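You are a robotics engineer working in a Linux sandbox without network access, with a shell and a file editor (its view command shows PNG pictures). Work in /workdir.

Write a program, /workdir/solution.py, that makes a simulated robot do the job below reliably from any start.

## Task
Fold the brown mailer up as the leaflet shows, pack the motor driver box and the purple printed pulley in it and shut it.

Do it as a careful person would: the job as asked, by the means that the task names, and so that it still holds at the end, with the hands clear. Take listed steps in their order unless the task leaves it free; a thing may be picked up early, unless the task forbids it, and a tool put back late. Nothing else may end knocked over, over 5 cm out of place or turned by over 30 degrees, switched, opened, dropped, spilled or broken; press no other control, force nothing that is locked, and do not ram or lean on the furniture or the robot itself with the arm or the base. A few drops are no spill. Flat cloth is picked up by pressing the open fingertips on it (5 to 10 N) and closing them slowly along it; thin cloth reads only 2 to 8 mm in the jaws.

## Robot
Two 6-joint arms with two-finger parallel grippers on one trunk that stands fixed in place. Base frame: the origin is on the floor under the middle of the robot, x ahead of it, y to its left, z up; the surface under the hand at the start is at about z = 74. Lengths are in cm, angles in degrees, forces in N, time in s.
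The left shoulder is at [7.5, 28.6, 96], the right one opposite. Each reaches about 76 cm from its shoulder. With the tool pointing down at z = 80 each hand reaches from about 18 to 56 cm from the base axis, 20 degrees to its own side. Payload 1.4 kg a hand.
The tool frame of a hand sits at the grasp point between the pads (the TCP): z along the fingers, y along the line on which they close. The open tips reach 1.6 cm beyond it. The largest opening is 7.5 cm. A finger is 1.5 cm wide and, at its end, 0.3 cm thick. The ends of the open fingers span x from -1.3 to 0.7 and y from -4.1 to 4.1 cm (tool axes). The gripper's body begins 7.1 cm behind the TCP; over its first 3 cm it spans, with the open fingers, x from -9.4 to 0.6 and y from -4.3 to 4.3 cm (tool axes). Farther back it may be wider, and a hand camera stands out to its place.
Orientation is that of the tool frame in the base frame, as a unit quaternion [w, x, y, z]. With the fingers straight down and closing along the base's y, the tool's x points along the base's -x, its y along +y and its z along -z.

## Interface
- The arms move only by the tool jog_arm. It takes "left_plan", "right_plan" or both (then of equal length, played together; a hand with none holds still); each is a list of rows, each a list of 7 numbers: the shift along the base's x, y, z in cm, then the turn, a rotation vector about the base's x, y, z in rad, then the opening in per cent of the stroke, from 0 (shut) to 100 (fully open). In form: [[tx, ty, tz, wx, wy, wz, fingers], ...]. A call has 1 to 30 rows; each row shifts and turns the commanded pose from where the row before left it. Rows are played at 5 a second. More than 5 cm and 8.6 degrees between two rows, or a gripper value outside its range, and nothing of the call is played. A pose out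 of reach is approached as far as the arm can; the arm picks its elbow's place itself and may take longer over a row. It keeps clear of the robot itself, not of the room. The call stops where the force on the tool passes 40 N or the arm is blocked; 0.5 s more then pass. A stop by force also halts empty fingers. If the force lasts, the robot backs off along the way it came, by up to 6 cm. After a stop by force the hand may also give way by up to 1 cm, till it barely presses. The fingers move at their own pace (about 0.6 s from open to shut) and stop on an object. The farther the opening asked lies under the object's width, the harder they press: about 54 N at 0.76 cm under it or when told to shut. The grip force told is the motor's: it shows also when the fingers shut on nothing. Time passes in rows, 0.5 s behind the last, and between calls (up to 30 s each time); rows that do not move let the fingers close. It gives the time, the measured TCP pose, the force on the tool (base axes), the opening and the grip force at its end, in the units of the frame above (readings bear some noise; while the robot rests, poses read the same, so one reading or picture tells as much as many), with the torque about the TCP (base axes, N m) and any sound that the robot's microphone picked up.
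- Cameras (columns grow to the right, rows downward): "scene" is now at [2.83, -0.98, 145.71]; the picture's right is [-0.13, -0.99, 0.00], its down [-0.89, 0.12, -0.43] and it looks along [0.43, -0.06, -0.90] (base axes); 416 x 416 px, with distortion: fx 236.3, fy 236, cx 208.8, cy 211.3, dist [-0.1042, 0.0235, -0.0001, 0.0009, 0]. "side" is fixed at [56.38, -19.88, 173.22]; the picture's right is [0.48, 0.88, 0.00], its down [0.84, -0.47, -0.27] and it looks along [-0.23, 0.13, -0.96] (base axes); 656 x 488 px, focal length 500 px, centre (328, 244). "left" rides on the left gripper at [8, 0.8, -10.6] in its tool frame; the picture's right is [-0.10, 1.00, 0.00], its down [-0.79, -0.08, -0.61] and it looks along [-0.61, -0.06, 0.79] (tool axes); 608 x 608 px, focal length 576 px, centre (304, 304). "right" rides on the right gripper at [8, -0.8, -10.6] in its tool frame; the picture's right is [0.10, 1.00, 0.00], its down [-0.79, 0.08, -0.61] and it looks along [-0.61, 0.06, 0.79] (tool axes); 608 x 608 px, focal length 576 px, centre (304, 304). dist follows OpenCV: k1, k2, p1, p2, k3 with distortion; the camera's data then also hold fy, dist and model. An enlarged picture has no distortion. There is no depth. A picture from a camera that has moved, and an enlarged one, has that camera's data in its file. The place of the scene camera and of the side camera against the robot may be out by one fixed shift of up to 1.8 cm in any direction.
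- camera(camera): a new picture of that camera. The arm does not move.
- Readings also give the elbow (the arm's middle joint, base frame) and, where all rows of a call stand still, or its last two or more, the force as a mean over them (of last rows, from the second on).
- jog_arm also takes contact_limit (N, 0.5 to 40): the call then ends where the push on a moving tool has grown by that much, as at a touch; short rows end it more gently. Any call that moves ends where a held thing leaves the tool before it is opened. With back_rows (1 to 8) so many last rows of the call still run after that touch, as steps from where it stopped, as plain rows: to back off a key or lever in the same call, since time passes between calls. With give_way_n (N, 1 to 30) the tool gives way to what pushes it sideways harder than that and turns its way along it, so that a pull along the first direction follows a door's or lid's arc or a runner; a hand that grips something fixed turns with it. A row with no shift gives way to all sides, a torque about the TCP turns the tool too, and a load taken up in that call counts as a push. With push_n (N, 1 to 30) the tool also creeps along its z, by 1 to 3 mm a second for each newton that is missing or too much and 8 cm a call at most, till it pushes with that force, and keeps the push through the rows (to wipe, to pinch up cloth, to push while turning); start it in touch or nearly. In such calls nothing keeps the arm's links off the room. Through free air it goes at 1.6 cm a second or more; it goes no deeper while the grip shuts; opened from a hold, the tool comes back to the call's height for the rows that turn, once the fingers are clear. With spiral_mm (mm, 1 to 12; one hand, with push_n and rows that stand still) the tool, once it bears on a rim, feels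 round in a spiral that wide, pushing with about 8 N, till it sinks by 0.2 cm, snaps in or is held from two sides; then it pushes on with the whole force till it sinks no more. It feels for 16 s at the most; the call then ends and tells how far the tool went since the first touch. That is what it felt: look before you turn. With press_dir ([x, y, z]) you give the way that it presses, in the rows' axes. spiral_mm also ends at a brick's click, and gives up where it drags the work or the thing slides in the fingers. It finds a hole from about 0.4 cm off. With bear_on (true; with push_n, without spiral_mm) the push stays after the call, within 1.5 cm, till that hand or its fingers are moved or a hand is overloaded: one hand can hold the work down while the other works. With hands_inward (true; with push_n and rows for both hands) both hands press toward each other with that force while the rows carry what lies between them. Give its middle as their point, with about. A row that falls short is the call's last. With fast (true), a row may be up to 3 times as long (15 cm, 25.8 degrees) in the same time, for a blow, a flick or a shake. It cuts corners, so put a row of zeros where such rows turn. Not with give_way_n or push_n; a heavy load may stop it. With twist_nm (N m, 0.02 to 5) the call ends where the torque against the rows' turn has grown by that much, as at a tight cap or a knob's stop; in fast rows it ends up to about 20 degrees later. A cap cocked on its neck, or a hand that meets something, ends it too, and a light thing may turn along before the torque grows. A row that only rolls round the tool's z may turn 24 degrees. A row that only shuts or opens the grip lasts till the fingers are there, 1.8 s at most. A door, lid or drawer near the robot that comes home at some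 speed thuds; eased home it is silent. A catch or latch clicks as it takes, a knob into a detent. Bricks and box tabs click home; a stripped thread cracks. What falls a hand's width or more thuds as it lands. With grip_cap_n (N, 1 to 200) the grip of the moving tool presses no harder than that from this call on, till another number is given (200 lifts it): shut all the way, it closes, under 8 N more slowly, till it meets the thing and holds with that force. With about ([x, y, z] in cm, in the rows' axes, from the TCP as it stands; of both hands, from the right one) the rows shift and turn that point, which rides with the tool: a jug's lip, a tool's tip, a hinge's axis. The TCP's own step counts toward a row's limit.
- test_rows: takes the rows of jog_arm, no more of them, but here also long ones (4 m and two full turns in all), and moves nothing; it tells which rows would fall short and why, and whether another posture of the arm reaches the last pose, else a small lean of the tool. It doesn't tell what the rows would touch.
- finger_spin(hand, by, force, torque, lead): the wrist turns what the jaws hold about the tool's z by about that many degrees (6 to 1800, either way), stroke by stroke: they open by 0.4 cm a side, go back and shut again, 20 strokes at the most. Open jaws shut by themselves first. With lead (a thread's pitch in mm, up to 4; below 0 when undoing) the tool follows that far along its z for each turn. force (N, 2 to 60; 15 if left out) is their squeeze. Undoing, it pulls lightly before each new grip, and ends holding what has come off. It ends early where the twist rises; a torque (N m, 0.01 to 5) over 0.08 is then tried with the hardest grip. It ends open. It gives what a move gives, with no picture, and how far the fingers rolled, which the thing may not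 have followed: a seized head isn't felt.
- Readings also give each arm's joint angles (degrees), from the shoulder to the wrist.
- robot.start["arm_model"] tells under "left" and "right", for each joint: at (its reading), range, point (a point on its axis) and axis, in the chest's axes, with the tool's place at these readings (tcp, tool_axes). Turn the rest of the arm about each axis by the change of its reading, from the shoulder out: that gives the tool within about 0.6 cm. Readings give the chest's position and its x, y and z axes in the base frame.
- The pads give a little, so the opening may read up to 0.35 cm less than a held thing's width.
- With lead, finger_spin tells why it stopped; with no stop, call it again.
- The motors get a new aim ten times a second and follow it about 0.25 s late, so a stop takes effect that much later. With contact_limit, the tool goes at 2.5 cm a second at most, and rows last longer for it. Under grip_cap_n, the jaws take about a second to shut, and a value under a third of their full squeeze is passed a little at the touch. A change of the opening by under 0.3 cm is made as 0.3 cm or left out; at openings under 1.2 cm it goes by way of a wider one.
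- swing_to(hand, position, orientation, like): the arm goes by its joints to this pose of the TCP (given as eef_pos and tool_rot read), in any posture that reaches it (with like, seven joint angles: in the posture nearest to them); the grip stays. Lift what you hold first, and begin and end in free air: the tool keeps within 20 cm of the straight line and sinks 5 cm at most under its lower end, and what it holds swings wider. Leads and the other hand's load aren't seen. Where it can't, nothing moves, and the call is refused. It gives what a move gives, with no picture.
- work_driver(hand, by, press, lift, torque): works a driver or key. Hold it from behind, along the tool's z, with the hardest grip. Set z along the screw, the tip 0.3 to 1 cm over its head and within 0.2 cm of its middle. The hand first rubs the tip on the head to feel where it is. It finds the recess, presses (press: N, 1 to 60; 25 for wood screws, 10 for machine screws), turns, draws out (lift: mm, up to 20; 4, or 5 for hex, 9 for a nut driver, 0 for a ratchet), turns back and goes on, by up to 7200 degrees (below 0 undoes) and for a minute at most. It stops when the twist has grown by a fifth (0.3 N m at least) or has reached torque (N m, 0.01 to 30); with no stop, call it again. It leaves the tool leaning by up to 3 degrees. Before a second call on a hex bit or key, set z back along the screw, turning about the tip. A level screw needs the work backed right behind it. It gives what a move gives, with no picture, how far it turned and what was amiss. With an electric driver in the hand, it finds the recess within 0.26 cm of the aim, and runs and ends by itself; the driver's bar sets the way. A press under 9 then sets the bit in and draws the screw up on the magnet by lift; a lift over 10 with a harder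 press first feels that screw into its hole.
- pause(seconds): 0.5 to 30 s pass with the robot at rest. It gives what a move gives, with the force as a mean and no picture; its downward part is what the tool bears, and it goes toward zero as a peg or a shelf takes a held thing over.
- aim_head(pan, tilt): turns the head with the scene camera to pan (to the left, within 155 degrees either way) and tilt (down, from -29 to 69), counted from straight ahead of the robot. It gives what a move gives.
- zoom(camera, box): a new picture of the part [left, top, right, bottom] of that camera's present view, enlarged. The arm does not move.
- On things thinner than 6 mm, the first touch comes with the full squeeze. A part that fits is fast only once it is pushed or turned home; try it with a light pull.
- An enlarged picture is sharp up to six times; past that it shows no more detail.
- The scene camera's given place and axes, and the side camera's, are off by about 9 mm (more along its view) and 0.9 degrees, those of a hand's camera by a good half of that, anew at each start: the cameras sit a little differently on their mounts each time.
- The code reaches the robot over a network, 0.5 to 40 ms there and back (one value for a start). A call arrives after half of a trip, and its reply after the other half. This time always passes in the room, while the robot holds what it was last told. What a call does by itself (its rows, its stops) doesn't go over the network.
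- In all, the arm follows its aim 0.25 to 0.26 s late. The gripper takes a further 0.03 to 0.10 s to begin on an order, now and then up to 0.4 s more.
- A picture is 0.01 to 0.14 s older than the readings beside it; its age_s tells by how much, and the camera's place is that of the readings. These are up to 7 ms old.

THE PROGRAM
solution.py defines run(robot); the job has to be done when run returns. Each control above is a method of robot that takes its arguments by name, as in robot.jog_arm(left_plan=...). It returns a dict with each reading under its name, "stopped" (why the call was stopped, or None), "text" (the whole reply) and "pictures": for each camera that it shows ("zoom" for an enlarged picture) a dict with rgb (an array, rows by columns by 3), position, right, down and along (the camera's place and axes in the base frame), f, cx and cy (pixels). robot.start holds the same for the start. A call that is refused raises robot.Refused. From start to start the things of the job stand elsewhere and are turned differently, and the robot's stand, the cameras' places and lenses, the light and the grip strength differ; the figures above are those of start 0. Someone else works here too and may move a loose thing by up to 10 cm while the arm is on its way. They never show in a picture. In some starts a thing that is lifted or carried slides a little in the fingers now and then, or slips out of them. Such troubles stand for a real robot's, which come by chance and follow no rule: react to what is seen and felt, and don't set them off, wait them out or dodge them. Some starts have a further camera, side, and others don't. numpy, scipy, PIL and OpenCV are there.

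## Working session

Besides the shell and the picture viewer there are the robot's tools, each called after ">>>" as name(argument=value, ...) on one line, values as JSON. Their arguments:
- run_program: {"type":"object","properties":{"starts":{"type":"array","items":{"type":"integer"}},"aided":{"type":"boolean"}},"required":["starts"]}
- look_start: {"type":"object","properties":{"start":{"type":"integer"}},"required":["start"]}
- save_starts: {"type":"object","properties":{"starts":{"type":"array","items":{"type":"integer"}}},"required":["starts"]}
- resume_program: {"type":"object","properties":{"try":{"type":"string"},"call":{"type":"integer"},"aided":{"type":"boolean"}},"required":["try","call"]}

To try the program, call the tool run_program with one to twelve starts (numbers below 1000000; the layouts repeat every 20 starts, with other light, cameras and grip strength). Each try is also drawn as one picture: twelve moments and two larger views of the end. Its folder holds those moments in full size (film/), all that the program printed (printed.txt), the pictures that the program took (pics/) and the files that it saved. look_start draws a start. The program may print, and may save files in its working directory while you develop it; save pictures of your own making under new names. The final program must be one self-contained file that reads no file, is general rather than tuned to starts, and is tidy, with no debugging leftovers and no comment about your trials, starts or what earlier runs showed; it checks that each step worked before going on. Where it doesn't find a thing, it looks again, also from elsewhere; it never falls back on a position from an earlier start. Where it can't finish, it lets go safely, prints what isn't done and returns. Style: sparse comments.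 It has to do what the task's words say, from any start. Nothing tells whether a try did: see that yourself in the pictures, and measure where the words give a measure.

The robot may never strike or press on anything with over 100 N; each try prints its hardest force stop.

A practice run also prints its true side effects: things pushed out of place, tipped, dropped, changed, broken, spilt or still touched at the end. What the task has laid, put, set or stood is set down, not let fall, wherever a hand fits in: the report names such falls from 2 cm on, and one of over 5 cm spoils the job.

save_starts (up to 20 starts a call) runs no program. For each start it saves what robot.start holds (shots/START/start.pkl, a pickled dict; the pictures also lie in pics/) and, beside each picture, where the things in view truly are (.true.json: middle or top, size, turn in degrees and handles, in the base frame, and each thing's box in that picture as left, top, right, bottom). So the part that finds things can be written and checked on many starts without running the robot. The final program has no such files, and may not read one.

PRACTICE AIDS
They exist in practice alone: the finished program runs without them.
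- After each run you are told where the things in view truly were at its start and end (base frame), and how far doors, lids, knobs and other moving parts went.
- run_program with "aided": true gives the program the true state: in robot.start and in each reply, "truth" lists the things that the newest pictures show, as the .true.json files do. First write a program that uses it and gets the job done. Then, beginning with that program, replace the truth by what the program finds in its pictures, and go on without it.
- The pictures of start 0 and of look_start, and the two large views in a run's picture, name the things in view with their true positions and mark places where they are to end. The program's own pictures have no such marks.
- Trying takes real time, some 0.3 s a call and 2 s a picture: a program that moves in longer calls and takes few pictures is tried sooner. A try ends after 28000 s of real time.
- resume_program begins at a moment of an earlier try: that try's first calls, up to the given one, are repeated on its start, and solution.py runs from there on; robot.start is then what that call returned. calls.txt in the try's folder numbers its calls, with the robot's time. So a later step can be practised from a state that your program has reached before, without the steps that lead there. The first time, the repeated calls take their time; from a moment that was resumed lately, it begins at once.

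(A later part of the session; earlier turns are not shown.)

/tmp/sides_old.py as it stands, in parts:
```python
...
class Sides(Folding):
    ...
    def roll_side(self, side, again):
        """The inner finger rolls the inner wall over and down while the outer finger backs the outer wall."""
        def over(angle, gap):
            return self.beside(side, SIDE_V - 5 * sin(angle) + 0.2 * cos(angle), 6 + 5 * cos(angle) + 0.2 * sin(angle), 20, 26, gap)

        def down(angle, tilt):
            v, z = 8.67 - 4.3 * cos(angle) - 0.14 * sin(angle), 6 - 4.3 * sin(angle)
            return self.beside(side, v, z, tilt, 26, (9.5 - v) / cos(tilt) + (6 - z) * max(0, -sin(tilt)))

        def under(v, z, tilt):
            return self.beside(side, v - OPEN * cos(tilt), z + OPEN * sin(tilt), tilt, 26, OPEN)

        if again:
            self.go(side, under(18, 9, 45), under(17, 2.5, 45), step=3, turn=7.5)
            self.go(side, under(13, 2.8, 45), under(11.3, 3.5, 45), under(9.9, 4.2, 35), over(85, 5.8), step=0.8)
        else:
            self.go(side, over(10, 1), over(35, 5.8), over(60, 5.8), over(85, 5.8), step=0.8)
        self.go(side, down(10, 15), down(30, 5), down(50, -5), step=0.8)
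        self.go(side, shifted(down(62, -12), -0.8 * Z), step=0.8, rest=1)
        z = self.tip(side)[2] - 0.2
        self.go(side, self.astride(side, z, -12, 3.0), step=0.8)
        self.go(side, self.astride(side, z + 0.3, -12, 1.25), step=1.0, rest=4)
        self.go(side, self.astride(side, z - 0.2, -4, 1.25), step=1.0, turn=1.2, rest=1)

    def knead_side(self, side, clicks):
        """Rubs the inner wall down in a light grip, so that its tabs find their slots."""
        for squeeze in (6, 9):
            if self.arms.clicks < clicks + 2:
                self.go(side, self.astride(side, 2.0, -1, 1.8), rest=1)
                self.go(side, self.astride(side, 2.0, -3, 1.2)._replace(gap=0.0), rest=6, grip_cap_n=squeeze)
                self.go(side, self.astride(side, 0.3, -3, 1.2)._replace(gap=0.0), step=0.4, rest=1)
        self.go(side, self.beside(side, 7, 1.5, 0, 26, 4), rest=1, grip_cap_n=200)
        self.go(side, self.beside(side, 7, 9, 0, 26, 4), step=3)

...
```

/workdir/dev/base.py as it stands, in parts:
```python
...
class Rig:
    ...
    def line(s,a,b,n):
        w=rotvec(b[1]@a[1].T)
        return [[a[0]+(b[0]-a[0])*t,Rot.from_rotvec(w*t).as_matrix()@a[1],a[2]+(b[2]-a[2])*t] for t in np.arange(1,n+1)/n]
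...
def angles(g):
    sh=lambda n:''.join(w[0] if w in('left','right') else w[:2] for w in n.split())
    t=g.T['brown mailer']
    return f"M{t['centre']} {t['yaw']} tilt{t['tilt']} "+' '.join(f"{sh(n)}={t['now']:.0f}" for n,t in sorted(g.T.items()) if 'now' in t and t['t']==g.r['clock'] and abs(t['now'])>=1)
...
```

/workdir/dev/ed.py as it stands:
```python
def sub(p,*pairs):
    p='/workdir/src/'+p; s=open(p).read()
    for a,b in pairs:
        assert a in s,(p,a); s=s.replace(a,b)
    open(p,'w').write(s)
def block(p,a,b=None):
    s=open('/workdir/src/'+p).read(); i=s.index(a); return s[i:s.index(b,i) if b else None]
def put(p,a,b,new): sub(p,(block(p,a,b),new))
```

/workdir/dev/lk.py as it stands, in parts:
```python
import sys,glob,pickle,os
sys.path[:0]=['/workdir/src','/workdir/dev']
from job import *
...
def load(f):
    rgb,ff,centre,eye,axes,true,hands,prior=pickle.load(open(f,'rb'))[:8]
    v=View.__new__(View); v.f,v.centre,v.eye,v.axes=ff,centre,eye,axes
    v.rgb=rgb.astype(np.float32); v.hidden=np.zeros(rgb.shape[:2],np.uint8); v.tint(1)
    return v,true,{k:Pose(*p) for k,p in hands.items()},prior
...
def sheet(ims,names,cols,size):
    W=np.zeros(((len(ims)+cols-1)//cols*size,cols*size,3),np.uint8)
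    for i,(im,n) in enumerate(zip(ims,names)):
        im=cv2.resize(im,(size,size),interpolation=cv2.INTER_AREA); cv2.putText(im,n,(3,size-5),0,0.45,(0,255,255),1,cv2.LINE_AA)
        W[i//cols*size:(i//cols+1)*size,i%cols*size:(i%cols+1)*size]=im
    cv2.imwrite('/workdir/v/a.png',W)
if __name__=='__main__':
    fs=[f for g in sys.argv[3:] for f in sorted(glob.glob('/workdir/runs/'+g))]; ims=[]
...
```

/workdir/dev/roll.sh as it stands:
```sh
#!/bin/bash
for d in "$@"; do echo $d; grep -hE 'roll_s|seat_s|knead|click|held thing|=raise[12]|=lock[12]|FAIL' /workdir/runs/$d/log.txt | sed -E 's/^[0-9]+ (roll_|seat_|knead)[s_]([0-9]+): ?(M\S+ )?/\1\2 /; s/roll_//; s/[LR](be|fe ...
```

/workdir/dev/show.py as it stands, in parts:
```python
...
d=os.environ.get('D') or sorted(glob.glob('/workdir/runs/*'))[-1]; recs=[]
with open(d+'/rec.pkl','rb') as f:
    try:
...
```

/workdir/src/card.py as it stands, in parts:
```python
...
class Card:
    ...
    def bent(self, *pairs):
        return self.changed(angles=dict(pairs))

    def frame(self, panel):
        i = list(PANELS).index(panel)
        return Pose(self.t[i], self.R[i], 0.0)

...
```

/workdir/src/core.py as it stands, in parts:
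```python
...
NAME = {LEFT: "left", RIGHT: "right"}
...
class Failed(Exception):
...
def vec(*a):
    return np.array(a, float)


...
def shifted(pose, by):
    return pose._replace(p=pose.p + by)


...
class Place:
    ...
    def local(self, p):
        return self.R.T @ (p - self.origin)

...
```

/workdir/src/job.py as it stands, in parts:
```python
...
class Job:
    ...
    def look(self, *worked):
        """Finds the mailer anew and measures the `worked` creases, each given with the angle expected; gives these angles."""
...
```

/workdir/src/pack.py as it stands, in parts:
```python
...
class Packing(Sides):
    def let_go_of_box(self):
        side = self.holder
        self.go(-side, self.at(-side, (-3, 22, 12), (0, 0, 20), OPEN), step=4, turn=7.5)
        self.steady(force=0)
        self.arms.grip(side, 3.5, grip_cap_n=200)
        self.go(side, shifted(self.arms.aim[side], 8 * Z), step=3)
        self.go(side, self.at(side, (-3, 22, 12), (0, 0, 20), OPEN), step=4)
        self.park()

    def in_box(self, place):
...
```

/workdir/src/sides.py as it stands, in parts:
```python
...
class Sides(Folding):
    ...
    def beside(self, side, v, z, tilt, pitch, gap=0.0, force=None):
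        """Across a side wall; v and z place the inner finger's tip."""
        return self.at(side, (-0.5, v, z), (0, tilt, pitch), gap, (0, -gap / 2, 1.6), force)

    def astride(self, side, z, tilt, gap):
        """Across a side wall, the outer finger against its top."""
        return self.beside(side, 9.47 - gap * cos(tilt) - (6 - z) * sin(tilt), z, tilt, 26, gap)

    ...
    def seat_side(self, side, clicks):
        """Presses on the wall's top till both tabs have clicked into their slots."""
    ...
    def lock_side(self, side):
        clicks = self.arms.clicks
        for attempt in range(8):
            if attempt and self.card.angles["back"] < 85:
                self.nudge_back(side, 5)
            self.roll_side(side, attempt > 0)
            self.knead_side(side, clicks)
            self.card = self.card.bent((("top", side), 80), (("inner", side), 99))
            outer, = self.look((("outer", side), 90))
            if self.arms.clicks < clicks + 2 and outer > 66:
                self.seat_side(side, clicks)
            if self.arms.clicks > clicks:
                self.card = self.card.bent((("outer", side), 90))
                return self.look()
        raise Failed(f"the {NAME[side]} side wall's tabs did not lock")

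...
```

>>> resume_program(try="090_start57", call=236, aided=true)

```text
start 57: the program ran to its end; ended at 435 s after 62 calls; force stops 0; side effects: post box right side is still touched; post box right inner is still touched; picture: runs/094_start57/film.png
truly, at the start (base frame, cm): brown mailer middle [30.2, -12.8, 74.1], turned -88.0 degrees; motor driver box middle [39.1, 21.2, 74.9], turned -29.0 degrees; brown mailer inside top [30.6, -12.8, 74.3], turned -88.0 degrees; purple printed pulley middle [46.4, -39.6, 74.8], turned 173.0 degrees; brown mailer left inner wall middle [29.6, 6.0, 74.1], turned to 0.0 degrees (shut 90.0, open 0.0); brown mailer left wall top middle [29.7, 2.8, 74.1], turned to 0.0 degrees (shut 90.0, open 0.0); brown mailer left outer wall middle [29.8, -0.5, 74.1], turned to -0.0 degrees (shut 90.0, open 0.0); brown mailer left front ear middle [21.6, -1.7, 74.1], turned to -0.0 degrees (shut 90.0, open 0.0); brown mailer left back ear middle [38.0, -1.1, 74.1], turned to 0.0 degrees (shut 90.0, open 0.0); brown mailer right outer wall middle [30.6, -25.1, 74.1], turned to -0.0 degrees (shut 90.0, open 0.0); brown mailer right wall top middle [30.7, -28.4, 74.1], turned to 0.0 degrees (shut 90.0, open 0.0); brown mailer front wall middle [21.9, -13.1, 74.1], turned to 0.0 degrees (shut 90.0, open 0.0); brown mailer right back ear middle [38.8, -23.9, 74.1], turned to 0.0 degrees (shut 90.0, open 0.0); brown mailer right inner wall middle [30.8, -31.6, 74.1], turned to 0.0 degrees (shut 90.0, open 0.0); brown mailer left lid wing middle [46.4, -1.9, 74.1], turned to 0.0 degrees (shut 90.0, open 0.0); brown mailer right front ear middle [22.4, -24.4, 74.1], turned to -0.0 degrees (shut 90.0, open 0.0)
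truly, at the end (base frame, cm): brown mailer middle [40.0, -8.2, 74.1], turned -90.0 degrees; motor driver box middle [39.1, 21.2, 74.9], turned -29.0 degrees; brown mailer inside top [40.4, -8.2, 74.3], turned -90.0 degrees; purple printed pulley middle [46.4, -39.6, 74.8], turned 173.0 degrees; brown mailer right front ear middle [36.9, -17.2, 77.0], turned to 89.8 degrees (shut 90.0, open 0.0); brown mailer right inner wall middle [40.0, -16.9, 77.3], turned to 100.6 degrees (shut 90.0, open 0.0); brown mailer right outer wall middle [40.0, -17.5, 77.1], turned to 90.3 degrees (shut 90.0, open 0.0); brown mailer right wall top middle [40.0, -17.2, 80.1], turned to 79.7 degrees (shut 90.0, open 0.0); brown mailer left wall top middle [40.1, 0.8, 80.1], turned to 80.6 degrees (shut 90.0, open 0.0); brown mailer right back ear middle [43.1, -17.2, 77.0], turned to 89.8 degrees (shut 90.0, open 0.0); brown mailer left inner wall middle [40.1, 0.4, 77.3], turned to 98.6 degrees (shut 90.0, open 0.0); brown mailer left lid wing middle [45.9, 2.1, 85.3], turned to 0.1 degrees (shut 90.0, open 0.0); brown mailer left outer wall middle [40.1, 1.1, 77.1], turned to 89.6 degrees (shut 90.0, open 0.0); brown mailer left front ear middle [37.0, 0.8, 77.0], turned to 89.5 degrees (shut 90.0, open 0.0); brown mailer left back ear middle [43.2, 0.8, 77.0], turned to 89.5 degrees (shut 90.0, open 0.0); brown mailer front wall middle [34.6, -8.2, 77.1], turned to 88.9 degrees (shut 90.0, open 0.0)
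truly, parts that move: brown mailer left inner wall turns from 90 (shut) to 0 (open) degrees: 0 at the start, 0 to 110 on the way, 98.6 at the end; brown mailer left wall top turns from 90 (shut) to 0 (open) degrees: 0 at the start, -0.2 to 99.5 on the way, 80.6 at the end; brown mailer left outer wall turns from 90 (shut) to 0 (open) degrees: -0 at the start, -0 to 90.4 on the way, 89.6 at the end; brown mailer left front ear turns from 90 (shut) to 0 (open) degrees: -0 at the start, -0 to 164.7 on the way, 89.5 at the end; brown mailer left back ear turns from 90 (shut) to 0 (open) degrees: 0 at the start, -44.2 to 157.4 on the way, 89.5 at the end; brown mailer right outer wall turns from 90 (shut) to 0 (open) degrees: -0 at the start, -0.4 to 90.4 on the way, 90.3 at the end; brown mailer right wall top turns from 90 (shut) to 0 (open) degrees: 0 at the start, 0 to 98.4 on the way, 79.7 at the end; brown mailer front wall turns from 90 (shut) to 0 (open) degrees: 0 at the start, 0 to 89 on the way, 88.9 at the end
```

```bash
cd /workdir/dev && sed -i "s/|=raise\[12\]|FAIL/|=raise[12]|=lock[12]|FAIL/" roll.sh && W=1500 ./roll.sh 091_start42 092_start57
```

```text
091_start42

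092_start57
grep: /workdir/runs/091_start42/log.txt: No such file or directory
grep: /workdir/runs/092_start57/log.txt: No such file or directory
```

```bash
cd /workdir/dev && ls ../runs | tail -5 | tr '\n' ' ' && W=1500 ./roll.sh 093_start42 094_start57; sed -n '/def roll_side/,/def change_hands/p' ../src/sides.py | tail -42 | head -20
```

```text
090_start52 090_start57 090_start58 093_start42 094_start57 093_start42
128 back=89? front=89 i13 o90 t69 i100 o90 t80 (6.9,6.1 w5.8);129 i32 t100 (7.4,3.8 w4.0);130 i52 (7.8,2.7 w3.8);132 i73 t88 (8.4,2.9 w3.0);SNAP;133 i104 t70 (8.6,3.2 w1.8);knead139 (8.6,3.2 w1.8);knead139 (8.6,3.1 w1.8);knead139 (8.6,2.9 w1.8);knead139 (8.7,2.9 w1.8);knead139 i109 (8.8,2.9 w1.8);knead140 i87 t74 (8.6,1.4 w4.0);knead141 i63 o52 t54 (8.9,8.6 w4.0);seat_148 (8.7,9.1 w3.1);seat_149 (8.7,6.6 w3.1);seat_151 t56 (8.8,6.0 w3.1);seat_151 (8.9,5.9 w3.1);seat_151 (9.1,5.7 w3.1);seat_154 t54 (8.8,8.7 w3.1);125 (14.1,5.4 w7.5);126 o76 (7.7,5.4 w5.8);129 i77 o87 t68 (7.8,3.4 w4.0);130 i85 t76 (8.2,2.3 w3.6);132 i90 o89 (8.5,2.3 w3.0);133 i109 t69 (8.8,2.7 w1.8);knead139 (8.9,2.6 w1.8);knead139 (8.9,2.5 w1.8);knead139 (9.0,2.5 w1.8);knead139 (9.0,2.5 w1.8);knead139 (9.0,2.4 w1.8);knead140 i90 t71 (8.6,1.2 w4.0);knead141 i64 o52 t53 (8.9,8.6 w4.0);seat_148 (8.8,9.1 w3.1);seat_149 (8.7,6.6 w3.1);seat_151 (8.9,6.0 w3.1);seat_151 (9.0,5.9 w3.1);seat_151 (9.1,5.8 w3.1);seat_154 (8.9,8.6 w3.1);125 (14.2,5.4 w7.5);126 o76 (7.7,5.3 w5.8);129 i77 o86 t67 (7.8,3.6 w4.0);130 i86 t73 (8.2,2.3 w3.8);132 i91 o89 t76 (8.6,2.4 w3.1);133 i108 t70 (8.9,2.8 w1.9);knead139 (8.9,2.8 w1.9);knead139 (9.0,2.7 w1.9);knead139 (9.0,2.6 w1.9);knead139 (9.0,2.5 w1.9);knead139 i102 t79 (9.1,2.0 w2.0);knead140 (9.0,1.4 w4.0);knead141 (9.2,8.7 w4.0);125 (14.2,5.3 w7.5);126 (7.1,5.8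 w5.8);129 (7.7,2.9 w4.0);130 (8.3,1.9 w4.0);132 (8.9,1.7 w3.0);133 (9.1,2.6 w1.9);knead139 (9.0,2.6 w1.9);knead139 (9.1,2.4 

094_start57
128 back=89? front=89 i12 o90 t73 i100 o90 t80 (7.2,5.9 w5.8);129 i31 t100 (7.3,3.8 w4.0);130 i52 (7.8,2.8 w3.6);132 i63 t96 (8.2,2.9 w2.9);133 i92 t76 (8.4,3.2 w2.1);knead139 (8.4,3.2 w2.1);knead139 (8.4,3.1 w2.1);knead139 (8.4,2.9 w2.1);knead139 i96 t74 (8.5,2.9 w2.0);knead139 i99 (8.6,2.9 w2.0);knead140 i82 o88 t78 (8.4,1.3 w4.0);knead141 i56 o52 t55 (8.9,8.5 w4.0);125 (14.0,5.4 w7.5);126 o76 (7.5,5.2 w5.8);129 i72 o87 t74 (7.7,3.1 w3.9);130 i78 t79 (8.0,2.2 w3.9);132 i86 (8.3,2.2 w3.1);SNAP;133 i107 o90 t69 (8.7,2.6 w1.9);knead139 (8.7,2.6 w1.9);knead139 (8.7,2.6 w1.9);knead139 (8.8,2.3 w1.9);knead139 (8.8,2.3 w1.9);knead139 i110 (8.9,2.2 w1.9);knead140 i91 o88 (8.6,1.5 w4.0);knead141 i63 o52 t54 (8.8,8.7 w4.0);125 (14.2,5.5 w7.5);126 o76 (7.5,5.4 w5.8);129 i75 o87 t67 (7.7,3.6 w3.8);130 i82 (8.1,3.3 w3.9);132 i86 t72 (8.4,3.6 w3.0);133 i101 o90 (8.7,3.7 w1.8);knead139 (8.7,3.7 w1.8);knead139 (8.8,3.6 w1.8);knead139 (8.8,3.6 w1.8);knead139 (8.8,3.6 w1.8);knead139 (8.8,3.5 w1.9);knead140 i85 o88 (8.3,1.4 w4.0);knead141 i63 o52 t54 (8.9,8.5 w4.0);125 (14.4,5.4 w7.5);126 o77 (7.5,5.3 w5.8);129 i77 o87 t69 (7.8,3.3 w3.9);130 i84 t75 (8.2,2.2 w3.8);132 i89 o89 t77 (8.5,2.2 w3.0);133 i110 t69 (8.9,2.5 w1.7);knead139 (8.9,2.5 w1.7);knead139 (8.8,2.4 w1.8);knead139 (8.9,2.3 w1.7);knead139 (8.9,2.2 w1.8);knead139 t72 (9.0,2.2 w1.8);knead140 i105 t74 (8.9,1.3 w4.0);knead141 (8.8,8.6 w4.0);seat_148 (8.6,9.1 w3.1);seat_149 (8.5,6.6 w3.1);<click, click>;seat_151 i99 t81 (8.6,6.0 w3.1)

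        z = self.tip(side)[2] - 0.2
        self.go(side, self.astride(side, z, -12, 3.0), step=0.8)
        self.go(side, self.astride(side, max(z + 0.3, 3), -12, 1.9), step=1.0, rest=4)

    def knead_side(self, side, clicks):
        """The fingers slide down the wall like a wedge, so that its tabs creep over their slots and drop in."""
        for z, tilt in ((2.8, -12), (2.3, -12), (1.8, -12), (1.4, -13), (1.0, -16)):
            if self.arms.clicks < clicks + 2:
                self.go(side, self.astride(side, z, tilt, 1.9), step=0.12, turn=0.5)
        self.go(side, self.beside(side, 7, 1.5, 0, 26, 4), rest=1, grip_cap_n=200)
        self.go(side, self.beside(side, 7, 9, 0, 26, 4), step=3)

    def seat_side(self, side, clicks):
        """Presses on the wall's top till both tabs have clicked into their slots."""
        def pose(z, force=0):
            return self.at(side, (-0.8, 8.8, z), (-90, 0, 12), 3.0, force=(0, 0, -force))

        self.go(side, pose(9), step=3, turn=7.5)
        self.go(side, pose(6.3), step=1.5)
        for force in (10, 18, 26):
```

```bash
cd /workdir/dev && cat > tab.py <<'E'
import sys,glob,pickle; sys.path[:0]=['/workdir/src']
from card import *
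def recs(d):
    f=open(d+'/rec.pkl','rb')
    while True:
        try: yield pickle.load(f)
        except EOFError: return
def tabs(c,s):
    F=c.frame(('inner',s)); p=c.place.local(F.p+F.R@vec(2.8,s*21.62,0)); return p[1]*s,p[2]
if __name__=='__main__':
    pts=[]
    for d in sorted(glob.glob('/workdir/runs/08[6-9]_*')+glob.glob('/workdir/runs/09*')):
        try: R=list(recs(d))
        except Exception as e: continue
        for n,name,c,H in R:
            if name[:4] in('roll','knea','seat'):
                for s in NAME:
                    if c.angles['inner',s]>80 and c.angles['outer',s]>80: pts.append((*tabs(c,s),c.angles['outer',s],name[:4]=='seat'))
    P=np.array(pts); im=np.full((360,900,3),255,np.uint8)
    f=lambda v,z:(int((v-7.4)*500)+20,int(340-(z-0.3)*1000))
    for v in np.arange(7.4,9.15,.1): cv2.line(im,f(v,.3),f(v,.64),(220,220,220)); cv2.putText(im,f'{v:.1f}',(f(v,.3)[0]-10,355),0,.4,(0,0,0))
    for z in np.arange(.3,.64,.05): cv2.line(im,f(7.4,z),f(9.2,z),(220,220,220)); cv2.putText(im,f'{z:.2f}',(0,f(7.4,z)[1]),0,.35,(0,0,0))
    for v,z,o,k in P: cv2.circle(im,f(v,z),2,(0,0,255) if k else (255,0,0),-1)
    cv2.imwrite('/workdir/v/a.png',im); print(len(P))
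E
python3 tab.py
```

```text
953
```

View /workdir/v/a.png

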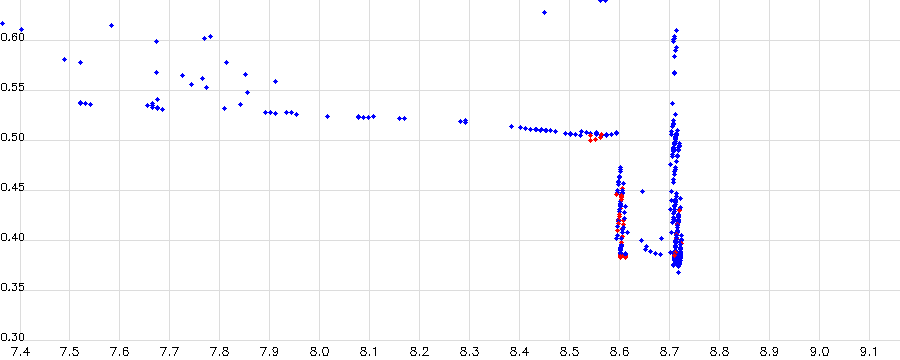

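```bash
cd /workdir/dev && cat > tabs.py <<'E'
from tab import *
for d in sys.argv[1:]:
  for d in sorted(glob.glob('/workdir/runs/'+d)):
    out=[]; last=None
    for n,name,c,H in recs(d):
        if name[:4] in('roll','knea','seat'):
            s=LEFT if c.place.local(H[LEFT][0])[1]>0 and abs(c.place.local(H[LEFT][0])[0])<4 and (last in(None,LEFT) or c.angles['inner',RIGHT]>95) else RIGHT
            k=[x for x in NAME if c.angles['outer',x]>45]
            s=k[0] if len(k)==1 else -first
            if len(k)==1: first=s
            if s!=last: out.append('\n '+NAME[s][0]+f' b{c.angles["back"]:.0f}')
            last=s; v,z=tabs(c,s); t=f'{100*(v-8):.0f},{100*z:.0f}'
            if v>7.9: out.append(name[0]+name[-2:]+':'+t if not out[-1].endswith(t) else '')
            elif out[-1]!='|' and out[-1][0:1]!='\n': out.append('|')
    print(d[-11:],' '.join(o for o in out if o)[:1000])
E
python3 tabs.py '090_start4*' '090_start5[27]' 088_start21 088_start7
```

```text
090_start40 
 r b88 r33:71,49 r34:40,51 | k42:-10,53 | k41:72,49 k42:72,38 k43:60,39 
 l b89 r33:71,43 r34:66,39 k43:60,39
090_start41 
 l b87 r33:72,48 r34:70,39 k43:60,39 
 r b89 r33:71,39 r34:60,39 k41:72,37 k43:60,38
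090_start42 
 r b88 r33:72,49 r34:60,40 k40:59,40 k41:71,39 k42:72,39 k43:60,39 
 l b89 r33:71,50 r34:44,51 k41:71,51 k42:71,50 | k41:71,50 k42:72,49 | r33:71,58 r34:46,51 | k41:71,51 k42:71,50 | k41:72,50 | r33:71,57 r34:60,47 k41:71,46 k42:70,45 k40:60,46 k41:71,44 k42:72,44 k43:61,45 s51:61,45 s54:60,38
090_start44 
 l b88 r33:70,51 r34:61,39 k43:60,39 
 r b89 r33:71,54 r34:55,51 k41:71,50 k42:71,44 k40:60,44 k41:71,42 k42:72,41 k43:60,42 s51:60,42 s54:60,39
090_start45 
 l b87 r33:72,49 r34:56,51 k41:71,50 k42:71,38 k43:60,39 
 r b89 r33:71,50 r34:72,38 k43:60,39
090_start52 
 l b88 r33:71,50 r34:42,51 | k41:71,49 k40:57,50 k41:71,49 k42:70,48 k43:57,51 s51:56,51 s54:56,50 s54:55,50 s54:54,50 r25:52,50 r26:51,51 r29:50,51 r30:49,51 r32:43,51 r33:72,49 r34:59,51 k40:-9,56 k41:71,49 k40:60,46 k41:71,44 k43:60,45 k44:60,44 s52:60,44 s54:60,39 s57:60,39 
 r b88 r33:71,48 r34:67,39 k43:60,39
090_start57 
 r b86 r33:71,51 r34:68,40 k40:59,40 k41:71,39 k42:71,38 k43:60,39 
 l b89 r33:16,52 r34:38,51 | k41:72,49 | r33:71,51 r34:53,51 k40:50,51 k41:71,50 k42:71,46 k40:60,46 k41:71,44 k43:60,45 s51:59,45 s52:60,44 s54:60,38
088_start21 
 l b88 r28:71,52 r29:45,51 k36:71,47 k37:71,41 k35:61,42 k36:71,41 k37:72,40 k38:61,41 s46:61,41 s49:60,39 s49:61,38 
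 r b88 r28:71,50 r29:43,51 | k36:-10,53 k37:-9,53 | k36:71,50 k37:71,49 | r28:71,52 r29:60,47 k36:71,45 k37:71,44 k35:60,44 k36:72,43 k37:72,42 k38:60,44 r20:60,44 r21:61,43 r25:60,43 r28:71,43 r29:60,46 k35:61,46 k36:71,44 k35:59,45 k36:71,43 k38:60,44 r20:60,44 r24:60,44 r27:60,44 r28:71,43 r29:70,43 k35:60,43 k36:72,42 k35:60,43 k36:72,42 k37:71,42 k38:60,43 r20:60,43 r24:60,43 r27:61,43 r28:72,42 r29:70,44 k35:60,44 k36:71,43 k37:71,42 k35:60,43 k36:72,42 k37:72,41 k38:60,43 s46:60,43 s49:60,39
/088_start7 
 l b88 r28:71,53 r29:58,51 k35:57,51 k36:71,50 k37:72,39 k38:60,40 
 r b89 r28:71,49 r29:44,51 | k36:11,52 | k36:71,50 | r28:71,52 r29:71,42 k35:60,42 k36:72,41 k37:71,40 k35:60,42 k36:72,40 k37:71,40 k38:60,42 s46:60,42 s47:61,42 s49:60,40 s49:61,38
```

```bash
cd /workdir/dev && cp /tmp/sides_old.py ../src/sides.py && python3 - <<'E'
from ed import *
sub('sides.py',('def astride(self, side, z, tilt, gap):','def astride(self, side, z, tilt, gap, down=0):'),
('(6 - z) * sin(tilt), z, tilt, 26, gap)','(6 - z) * sin(tilt), z, tilt, 26, gap, (0, 0, -down))'),
('''self.astride(side, z - 0.2, -4, 1.25), step=1.0, turn=1.2, rest=1)''','''self.astride(side, z, -4, 1.25, 5), step=1.0, turn=1.2, rest=1)'''))
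put('sides.py','        for squeeze in (6, 9):','        self.go(side, self.beside(side, 7, 1.5','''        for squeeze, down in ((11, 15), (17, 23)):
            if self.arms.clicks < clicks + 2:
                self.go(side, self.astride(side, 2.4, -1, 1.8), rest=1)
                self.go(side, self.astride(side, 2.4, -3, 1.2)._replace(gap=0.0), rest=6, grip_cap_n=squeeze)
                self.go(side, self.astride(side, 2.2, -3, 1.2, down)._replace(gap=0.0), step=0.4, rest=1)
                self.go(side, self.astride(side, self.tip(side)[2], -3, 1.2)._replace(gap=0.0))
''')
put('sides.py','            self.card = self.card.bent((("top", side), 80)','        raise Failed(f"the {NAME[side]} side wall\'s tabs','''            if self.arms.clicks < clicks + 2:
                self.seat_side(side, (10, 18, 26), clicks)
            locked = self.arms.clicks > clicks
            angles = (90, 80, 99) if locked else (52, 54, 63)
            self.card = self.card.bent(*zip((("outer", side), ("top", side), ("inner", side)), angles))
            self.look()
            if locked:
                return
''')
sub('sides.py',('def seat_side(self, side, clicks):','def seat_side(self, side, forces, clicks):'),('for force in (10, 18, 26):','for force in forces:'))
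sub('pack.py',('''        self.go(side, shifted(self.arms.aim[side], 8 * Z), step=3)
''','''        self.go(side, shifted(self.arms.aim[side], 8 * Z), step=3)
        self.look()
        self.seat_side(side, (10, 18), self.arms.clicks)
'''),('''    def let_go_of_box(self):
''','''    def let_go_of_box(self):
        """Lets go of the side wall, and presses it home again in case the grip has eased its tabs."""
'''))
E
sed -n '/def lock_side/,/def change_hands/p' ../src/sides.py
```

```text
    def lock_side(self, side):
        clicks = self.arms.clicks
        for attempt in range(8):
            if attempt and self.card.angles["back"] < 85:
                self.nudge_back(side, 5)
            self.roll_side(side, attempt > 0)
            self.knead_side(side, clicks)
            if self.arms.clicks < clicks + 2:
                self.seat_side(side, (10, 18, 26), clicks)
            locked = self.arms.clicks > clicks
            angles = (90, 80, 99) if locked else (52, 54, 63)
            self.card = self.card.bent(*zip((("outer", side), ("top", side), ("inner", side)), angles))
            self.look()
            if locked:
                return
        raise Failed(f"the {NAME[side]} side wall's tabs did not lock")

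    def change_hands(self):
```

>>> resume_program(try="090_start42", call=237, aided=true)

```text
start 42: the program ran to its end; ended at 355 s after 11 calls; force stops 0; side effects: post box right side is still touched; post box right inner is still touched; picture: runs/095_start42/film.png
truly, at the start (base frame, cm): brown mailer middle [35.9, -9.9, 74.1], turned -90.0 degrees; motor driver box middle [43.6, 28.6, 74.9], turned 94.0 degrees; brown mailer inside top [36.3, -9.9, 74.3], turned -90.0 degrees; purple printed pulley middle [47.7, -35.5, 74.8], turned 162.0 degrees; brown mailer right wall top middle [35.9, -25.5, 74.1], turned to 0.0 degrees (shut 90.0, open 0.0); brown mailer right inner wall middle [35.9, -28.7, 74.1], turned to 0.0 degrees (shut 90.0, open 0.0); brown mailer right outer wall middle [35.9, -22.2, 74.1], turned to -0.0 degrees (shut 90.0, open 0.0); brown mailer right back ear middle [44.1, -21.3, 74.1], turned to 0.0 degrees (shut 90.0, open 0.0); brown mailer right front ear middle [27.7, -21.2, 74.1], turned to -0.0 degrees (shut 90.0, open 0.0); brown mailer left front ear middle [27.8, 1.5, 74.1], turned to -0.0 degrees (shut 90.0, open 0.0); brown mailer left inner wall middle [36.0, 8.9, 74.1], turned to 0.0 degrees (shut 90.0, open 0.0); brown mailer left wall top middle [36.0, 5.7, 74.1], turned to 0.0 degrees (shut 90.0, open 0.0); brown mailer right lid wing middle [52.5, -20.3, 74.1], turned to 0.0 degrees (shut 90.0, open 0.0); brown mailer left outer wall middle [36.0, 2.4, 74.1], turned to -0.0 degrees (shut 90.0, open 0.0); brown mailer back wall middle [44.3, -9.9, 74.1], turned to -0.0 degrees (shut 90.0, open 0.0); brown mailer front wall middle [27.6, -9.9, 74.1], turned to 0.0 degrees (shut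 90.0, open 0.0)
truly, at the end (base frame, cm): brown mailer middle [38.4, -4.0, 74.1], turned -88.0 degrees; motor driver box middle [43.6, 28.6, 74.9], turned 94.0 degrees; brown mailer inside top [38.8, -4.0, 74.3], turned -88.0 degrees; purple printed pulley middle [47.7, -35.5, 74.8], turned 162.0 degrees; brown mailer right front ear middle [35.6, -13.1, 77.0], turned to 90.0 degrees (shut 90.0, open 0.0); brown mailer right inner wall middle [38.7, -12.7, 77.3], turned to 100.8 degrees (shut 90.0, open 0.0); brown mailer right outer wall middle [38.7, -13.3, 77.1], turned to 90.4 degrees (shut 90.0, open 0.0); brown mailer right wall top middle [38.7, -12.9, 80.1], turned to 79.6 degrees (shut 90.0, open 0.0); brown mailer left wall top middle [38.1, 5.0, 80.1], turned to 80.6 degrees (shut 90.0, open 0.0); brown mailer left inner wall middle [38.2, 4.6, 77.3], turned to 98.6 degrees (shut 90.0, open 0.0); brown mailer left front ear middle [35.1, 4.9, 77.0], turned to 89.5 degrees (shut 90.0, open 0.0); brown mailer left outer wall middle [38.1, 5.3, 77.1], turned to 89.6 degrees (shut 90.0, open 0.0); brown mailer left lid wing middle [43.6, 6.5, 85.3], turned to 0.1 degrees (shut 90.0, open 0.0); brown mailer left back ear middle [41.2, 5.1, 77.0], turned to 89.5 degrees (shut 90.0, open 0.0); brown mailer front wall middle [33.0, -4.2, 77.1], turned to 89.2 degrees (shut 90.0, open 0.0); brown mailer right lid wing middle [44.2, -14.2, 85.3], turned to 1.7 degrees (shut 90.0, open 0.0)
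truly, parts that move: brown mailer right wall top turns from 90 (shut) to 0 (open) degrees: 0 at the start, 0 to 80.1 on the way, 79.6 at the end; brown mailer right inner wall turns from 90 (shut) to 0 (open) degrees: 0 at the start, 0 to 100.8 on the way, 100.8 at the end; brown mailer right outer wall turns from 90 (shut) to 0 (open) degrees: -0 at the start, -0 to 90.4 on the way, 90.4 at the end; brown mailer right back ear turns from 90 (shut) to 0 (open) degrees: 0 at the start, 0 to 0 on the way, 0 at the end; brown mailer right front ear turns from 90 (shut) to 0 (open) degrees: -0 at the start, -0 to 90 on the way, 90 at the end; brown mailer left front ear turns from 90 (shut) to 0 (open) degrees: -0 at the start, -0 to 90 on the way, 89.5 at the end; brown mailer left inner wall turns from 90 (shut) to 0 (open) degrees: 0 at the start, 0 to 110.6 on the way, 98.6 at the end; brown mailer left wall top turns from 90 (shut) to 0 (open) degrees: 0 at the start, 0 to 99.5 on the way, 80.6 at the end
```

>>> resume_program(try="090_start57", call=236, aided=true)

```text
start 57: the program ran to its end; ended at 381 s after 23 calls; force stops 0; side effects: post box right side is still touched; post box right inner is still touched; picture: runs/096_start57/film.png
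truly, at the start (base frame, cm): brown mailer middle [30.2, -12.8, 74.1], turned -88.0 degrees; motor driver box middle [39.1, 21.2, 74.9], turned -29.0 degrees; brown mailer inside top [30.6, -12.8, 74.3], turned -88.0 degrees; purple printed pulley middle [46.4, -39.6, 74.8], turned 173.0 degrees; brown mailer left inner wall middle [29.6, 6.0, 74.1], turned to 0.0 degrees (shut 90.0, open 0.0); brown mailer left wall top middle [29.7, 2.8, 74.1], turned to 0.0 degrees (shut 90.0, open 0.0); brown mailer left outer wall middle [29.8, -0.5, 74.1], turned to -0.0 degrees (shut 90.0, open 0.0); brown mailer left front ear middle [21.6, -1.7, 74.1], turned to -0.0 degrees (shut 90.0, open 0.0); brown mailer left back ear middle [38.0, -1.1, 74.1], turned to 0.0 degrees (shut 90.0, open 0.0); brown mailer right outer wall middle [30.6, -25.1, 74.1], turned to -0.0 degrees (shut 90.0, open 0.0); brown mailer right wall top middle [30.7, -28.4, 74.1], turned to 0.0 degrees (shut 90.0, open 0.0); brown mailer front wall middle [21.9, -13.1, 74.1], turned to 0.0 degrees (shut 90.0, open 0.0); brown mailer right back ear middle [38.8, -23.9, 74.1], turned to 0.0 degrees (shut 90.0, open 0.0); brown mailer right inner wall middle [30.8, -31.6, 74.1], turned to 0.0 degrees (shut 90.0, open 0.0); brown mailer left lid wing middle [46.4, -1.9, 74.1], turned to 0.0 degrees (shut 90.0, open 0.0); brown mailer right front ear middle [22.4, -24.4, 74.1], turned to -0.0 degrees (shut 90.0, open 0.0)
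truly, at the end (base frame, cm): brown mailer middle [40.1, -8.2, 74.1], turned -90.0 degrees; motor driver box middle [39.1, 21.2, 74.9], turned -29.0 degrees; brown mailer inside top [40.5, -8.2, 74.3], turned -90.0 degrees; purple printed pulley middle [46.4, -39.6, 74.8], turned 173.0 degrees; brown mailer right front ear middle [37.0, -17.2, 77.0], turned to 89.9 degrees (shut 90.0, open 0.0); brown mailer right inner wall middle [40.1, -16.9, 77.3], turned to 100.3 degrees (shut 90.0, open 0.0); brown mailer right outer wall middle [40.1, -17.5, 77.1], turned to 90.4 degrees (shut 90.0, open 0.0); brown mailer right wall top middle [40.1, -17.2, 80.1], turned to 80.0 degrees (shut 90.0, open 0.0); brown mailer left wall top middle [40.2, 0.8, 80.1], turned to 80.4 degrees (shut 90.0, open 0.0); brown mailer left inner wall middle [40.2, 0.4, 77.3], turned to 98.8 degrees (shut 90.0, open 0.0); brown mailer left outer wall middle [40.2, 1.1, 77.1], turned to 89.6 degrees (shut 90.0, open 0.0); brown mailer left front ear middle [37.1, 0.8, 77.0], turned to 89.5 degrees (shut 90.0, open 0.0); brown mailer left lid wing middle [45.8, 2.1, 85.3], turned to 0.1 degrees (shut 90.0, open 0.0); brown mailer left back ear middle [43.3, 0.8, 77.0], turned to 89.5 degrees (shut 90.0, open 0.0); brown mailer front wall middle [34.7, -8.2, 77.1], turned to 89.0 degrees (shut 90.0, open 0.0); brown mailer right lid wing middle [45.7, -18.6, 85.3], turned to 1.6 degrees (shut 90.0, open 0.0)
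truly, parts that move: brown mailer left inner wall turns from 90 (shut) to 0 (open) degrees: 0 at the start, 0 to 111.3 on the way, 98.8 at the end; brown mailer left wall top turns from 90 (shut) to 0 (open) degrees: 0 at the start, 0 to 99.5 on the way, 80.4 at the end; brown mailer left outer wall turns from 90 (shut) to 0 (open) degrees: -0 at the start, -0 to 90.4 on the way, 89.6 at the end; brown mailer left front ear turns from 90 (shut) to 0 (open) degrees: -0 at the start, -0 to 90 on the way, 89.5 at the end; brown mailer left back ear turns from 90 (shut) to 0 (open) degrees: 0 at the start, 0 to 90 on the way, 89.5 at the end; brown mailer right outer wall turns from 90 (shut) to 0 (open) degrees: -0 at the start, -0 to 90.4 on the way, 90.4 at the end; brown mailer right wall top turns from 90 (shut) to 0 (open) degrees: 0 at the start, 0 to 80.4 on the way, 80 at the end; brown mailer front wall turns from 90 (shut) to 0 (open) degrees: 0 at the start, 0 to 89 on the way, 89 at the end
```

```bash
cd /workdir/dev && sed -i 's/s=k\[0\] if len(k)==1 else -first/s=k[0] if len(k)==1 else -first if "first" in dir() else min(k,key=lambda x:c.angles["inner",x]); first=-s/' tabs.py && for d in $(ls ../runs | tail -2); do python3 tabs.py $d; W=700 ./roll.sh $d; done
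```

```text
095_start42 
 l b89 r33:71,50 r34:71,38 k44:60,38
095_start42
128 back=89? front=89 i13 o90 t69 i100 o90 t80 (6.9,6.1 w5.8);129 i33 t100 (7.4,3.7 w4.0);130 i51 (7.9,2.8 w3.8);132 i62 t97 (8.3,3.0 w2.9);133 i111 t69 (8.9,3.3 w1.3);SNAP;134 i100 t80 (8.9,2.1 w1.2);knead144 (9.1,1.2 w4.0);knead145 (9.2,8.4 w4.0);248 =lock2: M38.4,-4.0,2 back=88? front=89 i99 o90 t81 i101 Rwing=2 o90 t80 ;

096_start57 
 l b89 r33:71,48 r34:52,51 k41:71,49 k42:71,48 k40:57,50 k41:70,51 k42:72,46 k43:72,45 k44:61,45 k45:60,45 s52:60,44 s55:60,39
096_start57
128 back=89? front=89 i12 o90 t73 i100 o90 t80 (7.2,5.9 w5.8);129 i31 t100 (7.3,3.9 w4.0);130 i49 (7.8,3.2 w3.6);132 i58 (8.2,3.3 w3.0);SNAP;133 z0.3 t2 i109 t71 (8.6,4.0 w1.1);134 (8.7,2.6 w1.2);knead140 (8.9,2.0 w1.9);knead141 (8.8,2.3 w0.9);knead142 (8.7,1.8 w0.9);knead143 (8.7,2.2 w0.9);knead140 (8.9,2.0 w1.8);knead141 i111 t69 (8.7,2.3 w0.9);knead142 i107 t73 (8.7,1.5 w0.9);knead143 (8.8,2.0 w0.9);knead144 i105 (9.2,1.1 w4.0);knead145 (9.4,8.3 w4.0);seat_152 t75 (8.9,8.8 w3.1);seat_153 (8.9,6.2 w3.1);<click, click>;seat_155 i99 t80 (8.8,5.9 w3.1);seat_158 (9.1,8.1 w3.1);259 =lock2: M40.1,-8.2,0 back=88? front=89 i99 o90 t80 i100 Rwing=2 o90 t80 ;
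```

```bash
cd /workdir && cat src/fold.py
```

```text
from job import *

WORK_X, STEEP_WING = 33.5, 38
FRONT_GRIP = rot(Y, -90) @ tool(-90, 0, 35)


class Folding(Job):
    def pressing(self, side, u, v, z=0.0, force=(0, 0, 0), gap=OPEN, place=None):
        return (place or self.card.place).pose(side, (u, v, THICK + z), tool(-90, 0, 35), gap, (0.6, 0, 1.6), force)

    def hold(self, side, u, v, force=16, gap=OPEN):
        """Presses the blank on the table with the open fingertips."""
        self.approach(side, lambda: self.pressing(side, u, v, 2, gap=gap), 8)
        self.go(side, self.pressing(side, u, v, gap=gap), self.pressing(side, u, v, 0, (0, 0, -force), gap), step=1.0)
        self.look()

    def release(self, *sides):
        here = {side: self.arms.read(side)._replace(gap=self.arms.aim[side].gap) for side in sides}
        self.both({side: [pose, shifted(pose, 4 * Z)] for side, pose in here.items()})

    def lies_square(self):
        place = self.card.place
        return 23.4 < place.origin[0] < 31.3 and abs(place.origin[1] - self.lane) < 4 and abs(place.yaw) < 7

    def square_up(self):
        """Drags the blank under both hands till it lies straight and within reach."""
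        for _ in range(5):
            if self.lies_square():
                return
            for side in NAME:
                self.hold(side, 6, 11, 10, 3.5)
            place = self.card.place
            goal = Place(np.clip(place.origin[0], 26, 28.8), self.lane, 0)
            way = goal.origin - place.origin
            paths = {side: [] for side in NAME}
            for side in NAME:
                pull = goal.point(6, 11 * side) - place.point(6, 11 * side)
                pull = 4 * pull / max(np.linalg.norm(pull), 2) * vec(1, side, 1)
                for k in (0.33, 0.67, 1):
                    on_way = Place(*(place.origin + k * way)[:2], (1 - k) * place.yaw)
                    paths[side].append(self.pressing(side, 6, 11, 0, pull - 10 * Z, 3.5, on_way))
            self.both(paths, step=1.2, turn=3)
            self.card = self.card.changed((*way[:2], -place.yaw))
            self.release(*NAME)
            self.park()
            self.look()
        raise Failed("the blank could not be laid straight")

    def pry_wing(self, held):
        """Lifts the wing's edge off the table by the friction of one fingertip; False if that slipped."""
        side, ref = self.lead, (0, 2.25, 1.6)

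        def poses(out, z, push=0.0, down=0):
            against = self.card.place.R @ vec(0, 0.45 * push * side, -24)
            return {side: self.at(side, (17.7, 13.1 + out, z), (0, 15, 0), 4.5, ref, (0, -push, -down)), -side: pushing(-side, held, against)}

        def slipped():
            return self.tip(side, ref)[1] < 8.8

        self.travel(side, poses(1.5, 2)[side], 6)
        self.both(poses(1.3, 0, 0, 4), step=0.6)
        self.both(poses(0, 0, 4, 6), step=0.6)
        self.both(poses(0, 0, 19, 3), step=0.6)
        start, z, height = self.tip(side, ref)[2], 1.0, 0.0
        for _ in range(7):
            if height > 2.6 or slipped():
                break
            self.both(poses(0, z, np.interp(height, (1.3, 2.3), (19, 12))), step=0.4)
            height = self.tip(side, ref)[2] - start
            z += np.clip(0.6 * (2.8 - height), 0.3, 0.6)
        lifted = height > 4 or not slipped()
        self.both(poses(1.3, max(height, 2)), step=1.2)
        return lifted

    def on_wing(self, back, lid, wing, gap=0.0, steep=0.0, out=0.0, card=None):
        """The leading hand's grip on its wing when the creases stand at these angles."""
        card = (card or self.card).bent(("back", back), ("lid", lid), (("wing", self.lead), wing))
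        return card.pose(("wing", self.lead), self.lead, (17.8, 10.8, 0), tool(0, 90, -steep), gap, (0, 0, out))

    def pinch_wing(self):
        side, wing = self.lead, self.card.angles["wing", self.lead]

        def pose(v, z, gap, force=None):
            return self.at(side, (17.8, v, z), (0, 42, 0), gap, (0, gap / 2 + 0.3, 1.6), force)

        if wing > STEEP_WING:
            self.travel(side, self.on_wing(0, 0, wing, 3.5, out=5), 8)
            self.go(side, self.on_wing(0, 0, wing, 3.5, out=1), self.on_wing(0, 0, wing, 1.5))
        else:
            self.travel(side, pose(14.7, 2, 5), 4)
            self.go(side, pose(14.4, 0.1, 5, (0, 0, -2)), pose(11.5, 0.1, 5, (0, -1, -1)), pose(9.6, 0.3, 4), step=0.8)
            self.go(side, pose(9.4, 0.5, 2), pose(9.2, 0.6, 1), step=1.0, rest=2)
        self.go(side, self.on_wing(0, 0, 48), rest=4)

    def leave_wing(self):
        self.go(self.lead, self.at(self.lead, (17.8, 19, 6), (0, 30, 0), 4), step=2.5)
        self.look((("wing", self.lead), 15))

    def take_wing(self):
        side = self.lead
        for _ in range(6):
            self.square_up()
            if self.card.angles["wing", side] <= STEEP_WING:
                self.hold(-side, 16.5, 5, 24)
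                if not self.lies_square():
                    self.release(-side)
                    continue
                held = self.pressing(-side, 16.5, 5)
                if not self.pry_wing(held):
                    self.pry_wing(held)
                self.release(-side)
                self.leave_wing()
            self.hold(-side, 2.8, 2, gap=2.5)
            self.pinch_wing()
            if self.pinches_card(side):
                return
            self.arms.grip(side, 4)
            self.release(-side)
            self.leave_wing()
        raise Failed("the lid's wing could not be lifted")

    def slide_to_work(self):
        """Bends the lid and the back wall up by the wing, and draws the blank to where it is folded."""
        side = self.lead
        self.go(side, *(self.on_wing(back, 0, wing) for back, wing in ((15, 45), (30, 42), (48, 40))), self.on_wing(78, 0, 38, steep=22))
        self.go(side, self.on_wing(45, 0, 38, steep=10), step=2.5)
        self.release(-side)
        self.go(-side, self.pressing(-side, 3, 20, 8), step=4)
        start, goal = self.card, Card(WORK_X, self.lane, 0)
        way = np.r_[(goal.place.origin - start.place.origin)[:2], -start.place.yaw]
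        self.go(side, *(self.on_wing(45, 0, 38, steep=10, card=start.changed(way * k)) for k in (0.5, 1)), turn=4)
        self.card = goal.bent((("wing", side), 26))
        self.go(side, self.on_wing(33, 0, 28, steep=10))
        self.go(side, self.on_wing(33, 0, 28, 4, 10), rest=2)
        self.go(side, self.on_wing(33, 0, 28, 4, 10, 6), step=2.5)
        if self.look(("back", 30))[0] < 16 or np.linalg.norm(self.card.place.origin - goal.place.origin) > 4:
            raise Failed("the back wall did not come up with the wing")

    def press_back(self):
        """Pushes the back wall over and presses it far enough down to make it stand upright by itself."""
        side, rest = self.lead, self.card.angles["back"]

        def pose(angle, radius, v, behind, angles, force=0.0):
            at = (WALL_U + radius * cos(angle) + behind * sin(angle), v, THICK / 2 + radius * sin(angle) - behind * cos(angle))
            return self.at(side, at, angles, force=(-0.35 * force, 0, -force))

        def behind(angle, v=3.5, clear=None):
            clear = clear or np.interp(angle, (30, 90), (3.5, 0.7))
            return pose(angle, 18, v, clear, (0, np.interp(angle, (50, 90), (50, 45)), np.interp(angle, (30, 90), (20, 0))))

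        self.go(side, behind(rest, 17, 3.5), step=4)
        self.go(side, behind(rest, clear=3.5), *(behind(angle) for angle in (50, 70, 88) if angle > rest), step=2.5)
        self.go(side, pose(96, 12.5, 4, 0.5, (0, 42, 0)), pose(110, 11, 4.5, 0.4, (0, 40, 0)), pose(124, 10.5, 5, 0.3, (0, 38, 0)), step=2)
        self.go(side, pose(130, 10, 5, 0.2, (-45, 20, 15)), pose(134, 8, 4, 0.2, (-90, 0, 20)), pose(137, 5.4, 3, 0.2, (-90, 0, 20)), turn=7.5)
        for angle, force in ((145, 8), (151, 13), (155, 16), (157, 19), (158, 22), (159, 26), (160, 30)):
            self.go(side, pose(angle, 5.4, 3, 0.14, (-90, 0, 20), force), step=1.0, rest=1)
            u, _, z = self.tip(side)
            if np.degrees(np.arctan2(z - 0.2, u - WALL_U)) > 159:
                break
        self.go(side, pose(150, 5.4, 3, 0.14, (-90, 0, 20)), pose(135, 7, 4, 0.5, (-90, 0, 20)), pose(128, 11, 5, 0.5, (-45, 20, 15)),
                pose(115, 15, 5, 1, (0, 40, 0)), pose(95, 17, 5, 2, (0, 42, 0)), pose(80, 18, 5, 3, (0, 45, 0)), pose(80, 18, 17, 3, (0, 45, 0)),
                step=2.5, turn=7.5)

    def raise_back(self):
        side = self.lead
        for _ in range(3):
            self.hold(-side, 0, 19)
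            self.press_back()
            self.release(-side)
            self.park(-side)
            self.card = self.card.bent(*((("back ear", s), -29) for s in NAME), ("lid", 3))
            self.look(("back", 91))
            self.look(("lid", self.card.angles["lid"]), (("wing", side), 26))
            if self.card.angles["back"] > 86:
                return
        if self.card.angles["back"] < 80:
            raise Failed("the back wall would not stand")

    def on_front(self, side, front, base=0.0, gap=0.0, out=0.0, aside=0.0, force=0.0):
        card = self.card.bent(("base", base), ("front", front))
        return pushing(side, card.pose("front", side, (-7.4, 5.9, -aside), FRONT_GRIP, gap, (0, 0, 1.6 + out)), -force * Z)

    def raise_front(self):
        """The leading hand tips the blank back by its wing, so that the other can pinch the front wall and fold it."""
        side, other = self.lead, -self.lead
        for _ in range(3):
            back, lid, wing = (self.card.angles[crease] for crease in ("back", "lid", ("wing", side)))
            self.go(side, self.on_wing(back, lid, wing, 6, 45, 7), step=4)
            self.go(side, self.on_wing(back, lid, wing, 6, 45), step=2)
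            self.go(side, self.on_wing(back, lid, wing, 0, 45), rest=4)
            if self.pinches_card(side):
                break
            self.arms.grip(side, 6)
            self.go(side, self.on_wing(back, lid, wing, 6, 45, 7), step=3)
            self.look(("back", back), (("wing", side), wing))
        else:
            raise Failed("the upright lid could not be taken by its wing")

        def grip(back, wing=30.0, gap=0.0, out=0.0):
            return self.on_wing(back, lid - 3, wing, gap, 45, out)

        slope = back - 47
        self.go(side, grip(slope + 16, 35), step=2)
        for _ in range(5):
            self.go(side, grip(slope, 40), step=2, rest=3)
            self.card = self.card.bent(("back", slope), (("wing", side), 40))
            base, = self.look(("base", 32))
            if 27 < base < 42:
                self.travel(other, self.on_front(other, 65 - base, base, OPEN, 7, 1.2), 18)
                self.go(other, self.on_front(other, 65 - base, base, OPEN, 0, 1.2), step=2)
                self.go(other, self.on_front(other, 65 - base, base, 3, 0, 0.5), self.on_front(other, 65 - base, base), rest=4)
                if self.pinches_card(other):
                    break
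                self.arms.grip(other, 3)
                self.go(other, self.on_front(other, 65 - base, base, 3, 7), step=3)
            slope += np.clip(base - 34, -12, 12)
        else:
            raise Failed("the front wall could not be pinched")
        self.both({other: [self.on_front(other, 60, 18), self.on_front(other, 92)], side: [grip(slope + 16), grip(87)]}, turn=5)
        self.go(other, self.on_front(other, 89, force=6))
        self.card = self.card.bent(("base", 0), ("back", 84), ("front", 87), (("wing", side), 30), *((("back ear", s), -20) for s in NAME))
        self.look()
        if lid > 5:
            self.go(side, self.on_wing(100, -12 - lid, 0, 0, 45), step=1.0, rest=1)
            lid = 2
        self.go(side, grip(87, 0), grip(90, -np.clip(0.75 * wing, 18, 32)))
        self.go(side, grip(85, 0))
        self.go(side, grip(85, 0, 4), rest=2)
        self.go(side, grip(85, 0, 4, 7), step=3)
        self.card = self.card.bent((("wing", side), 0), ("lid", lid))
        if self.look(("front", 87))[0] < 65 or not self.pinches_card(other):
            raise Failed("the front wall is not held upright")
```

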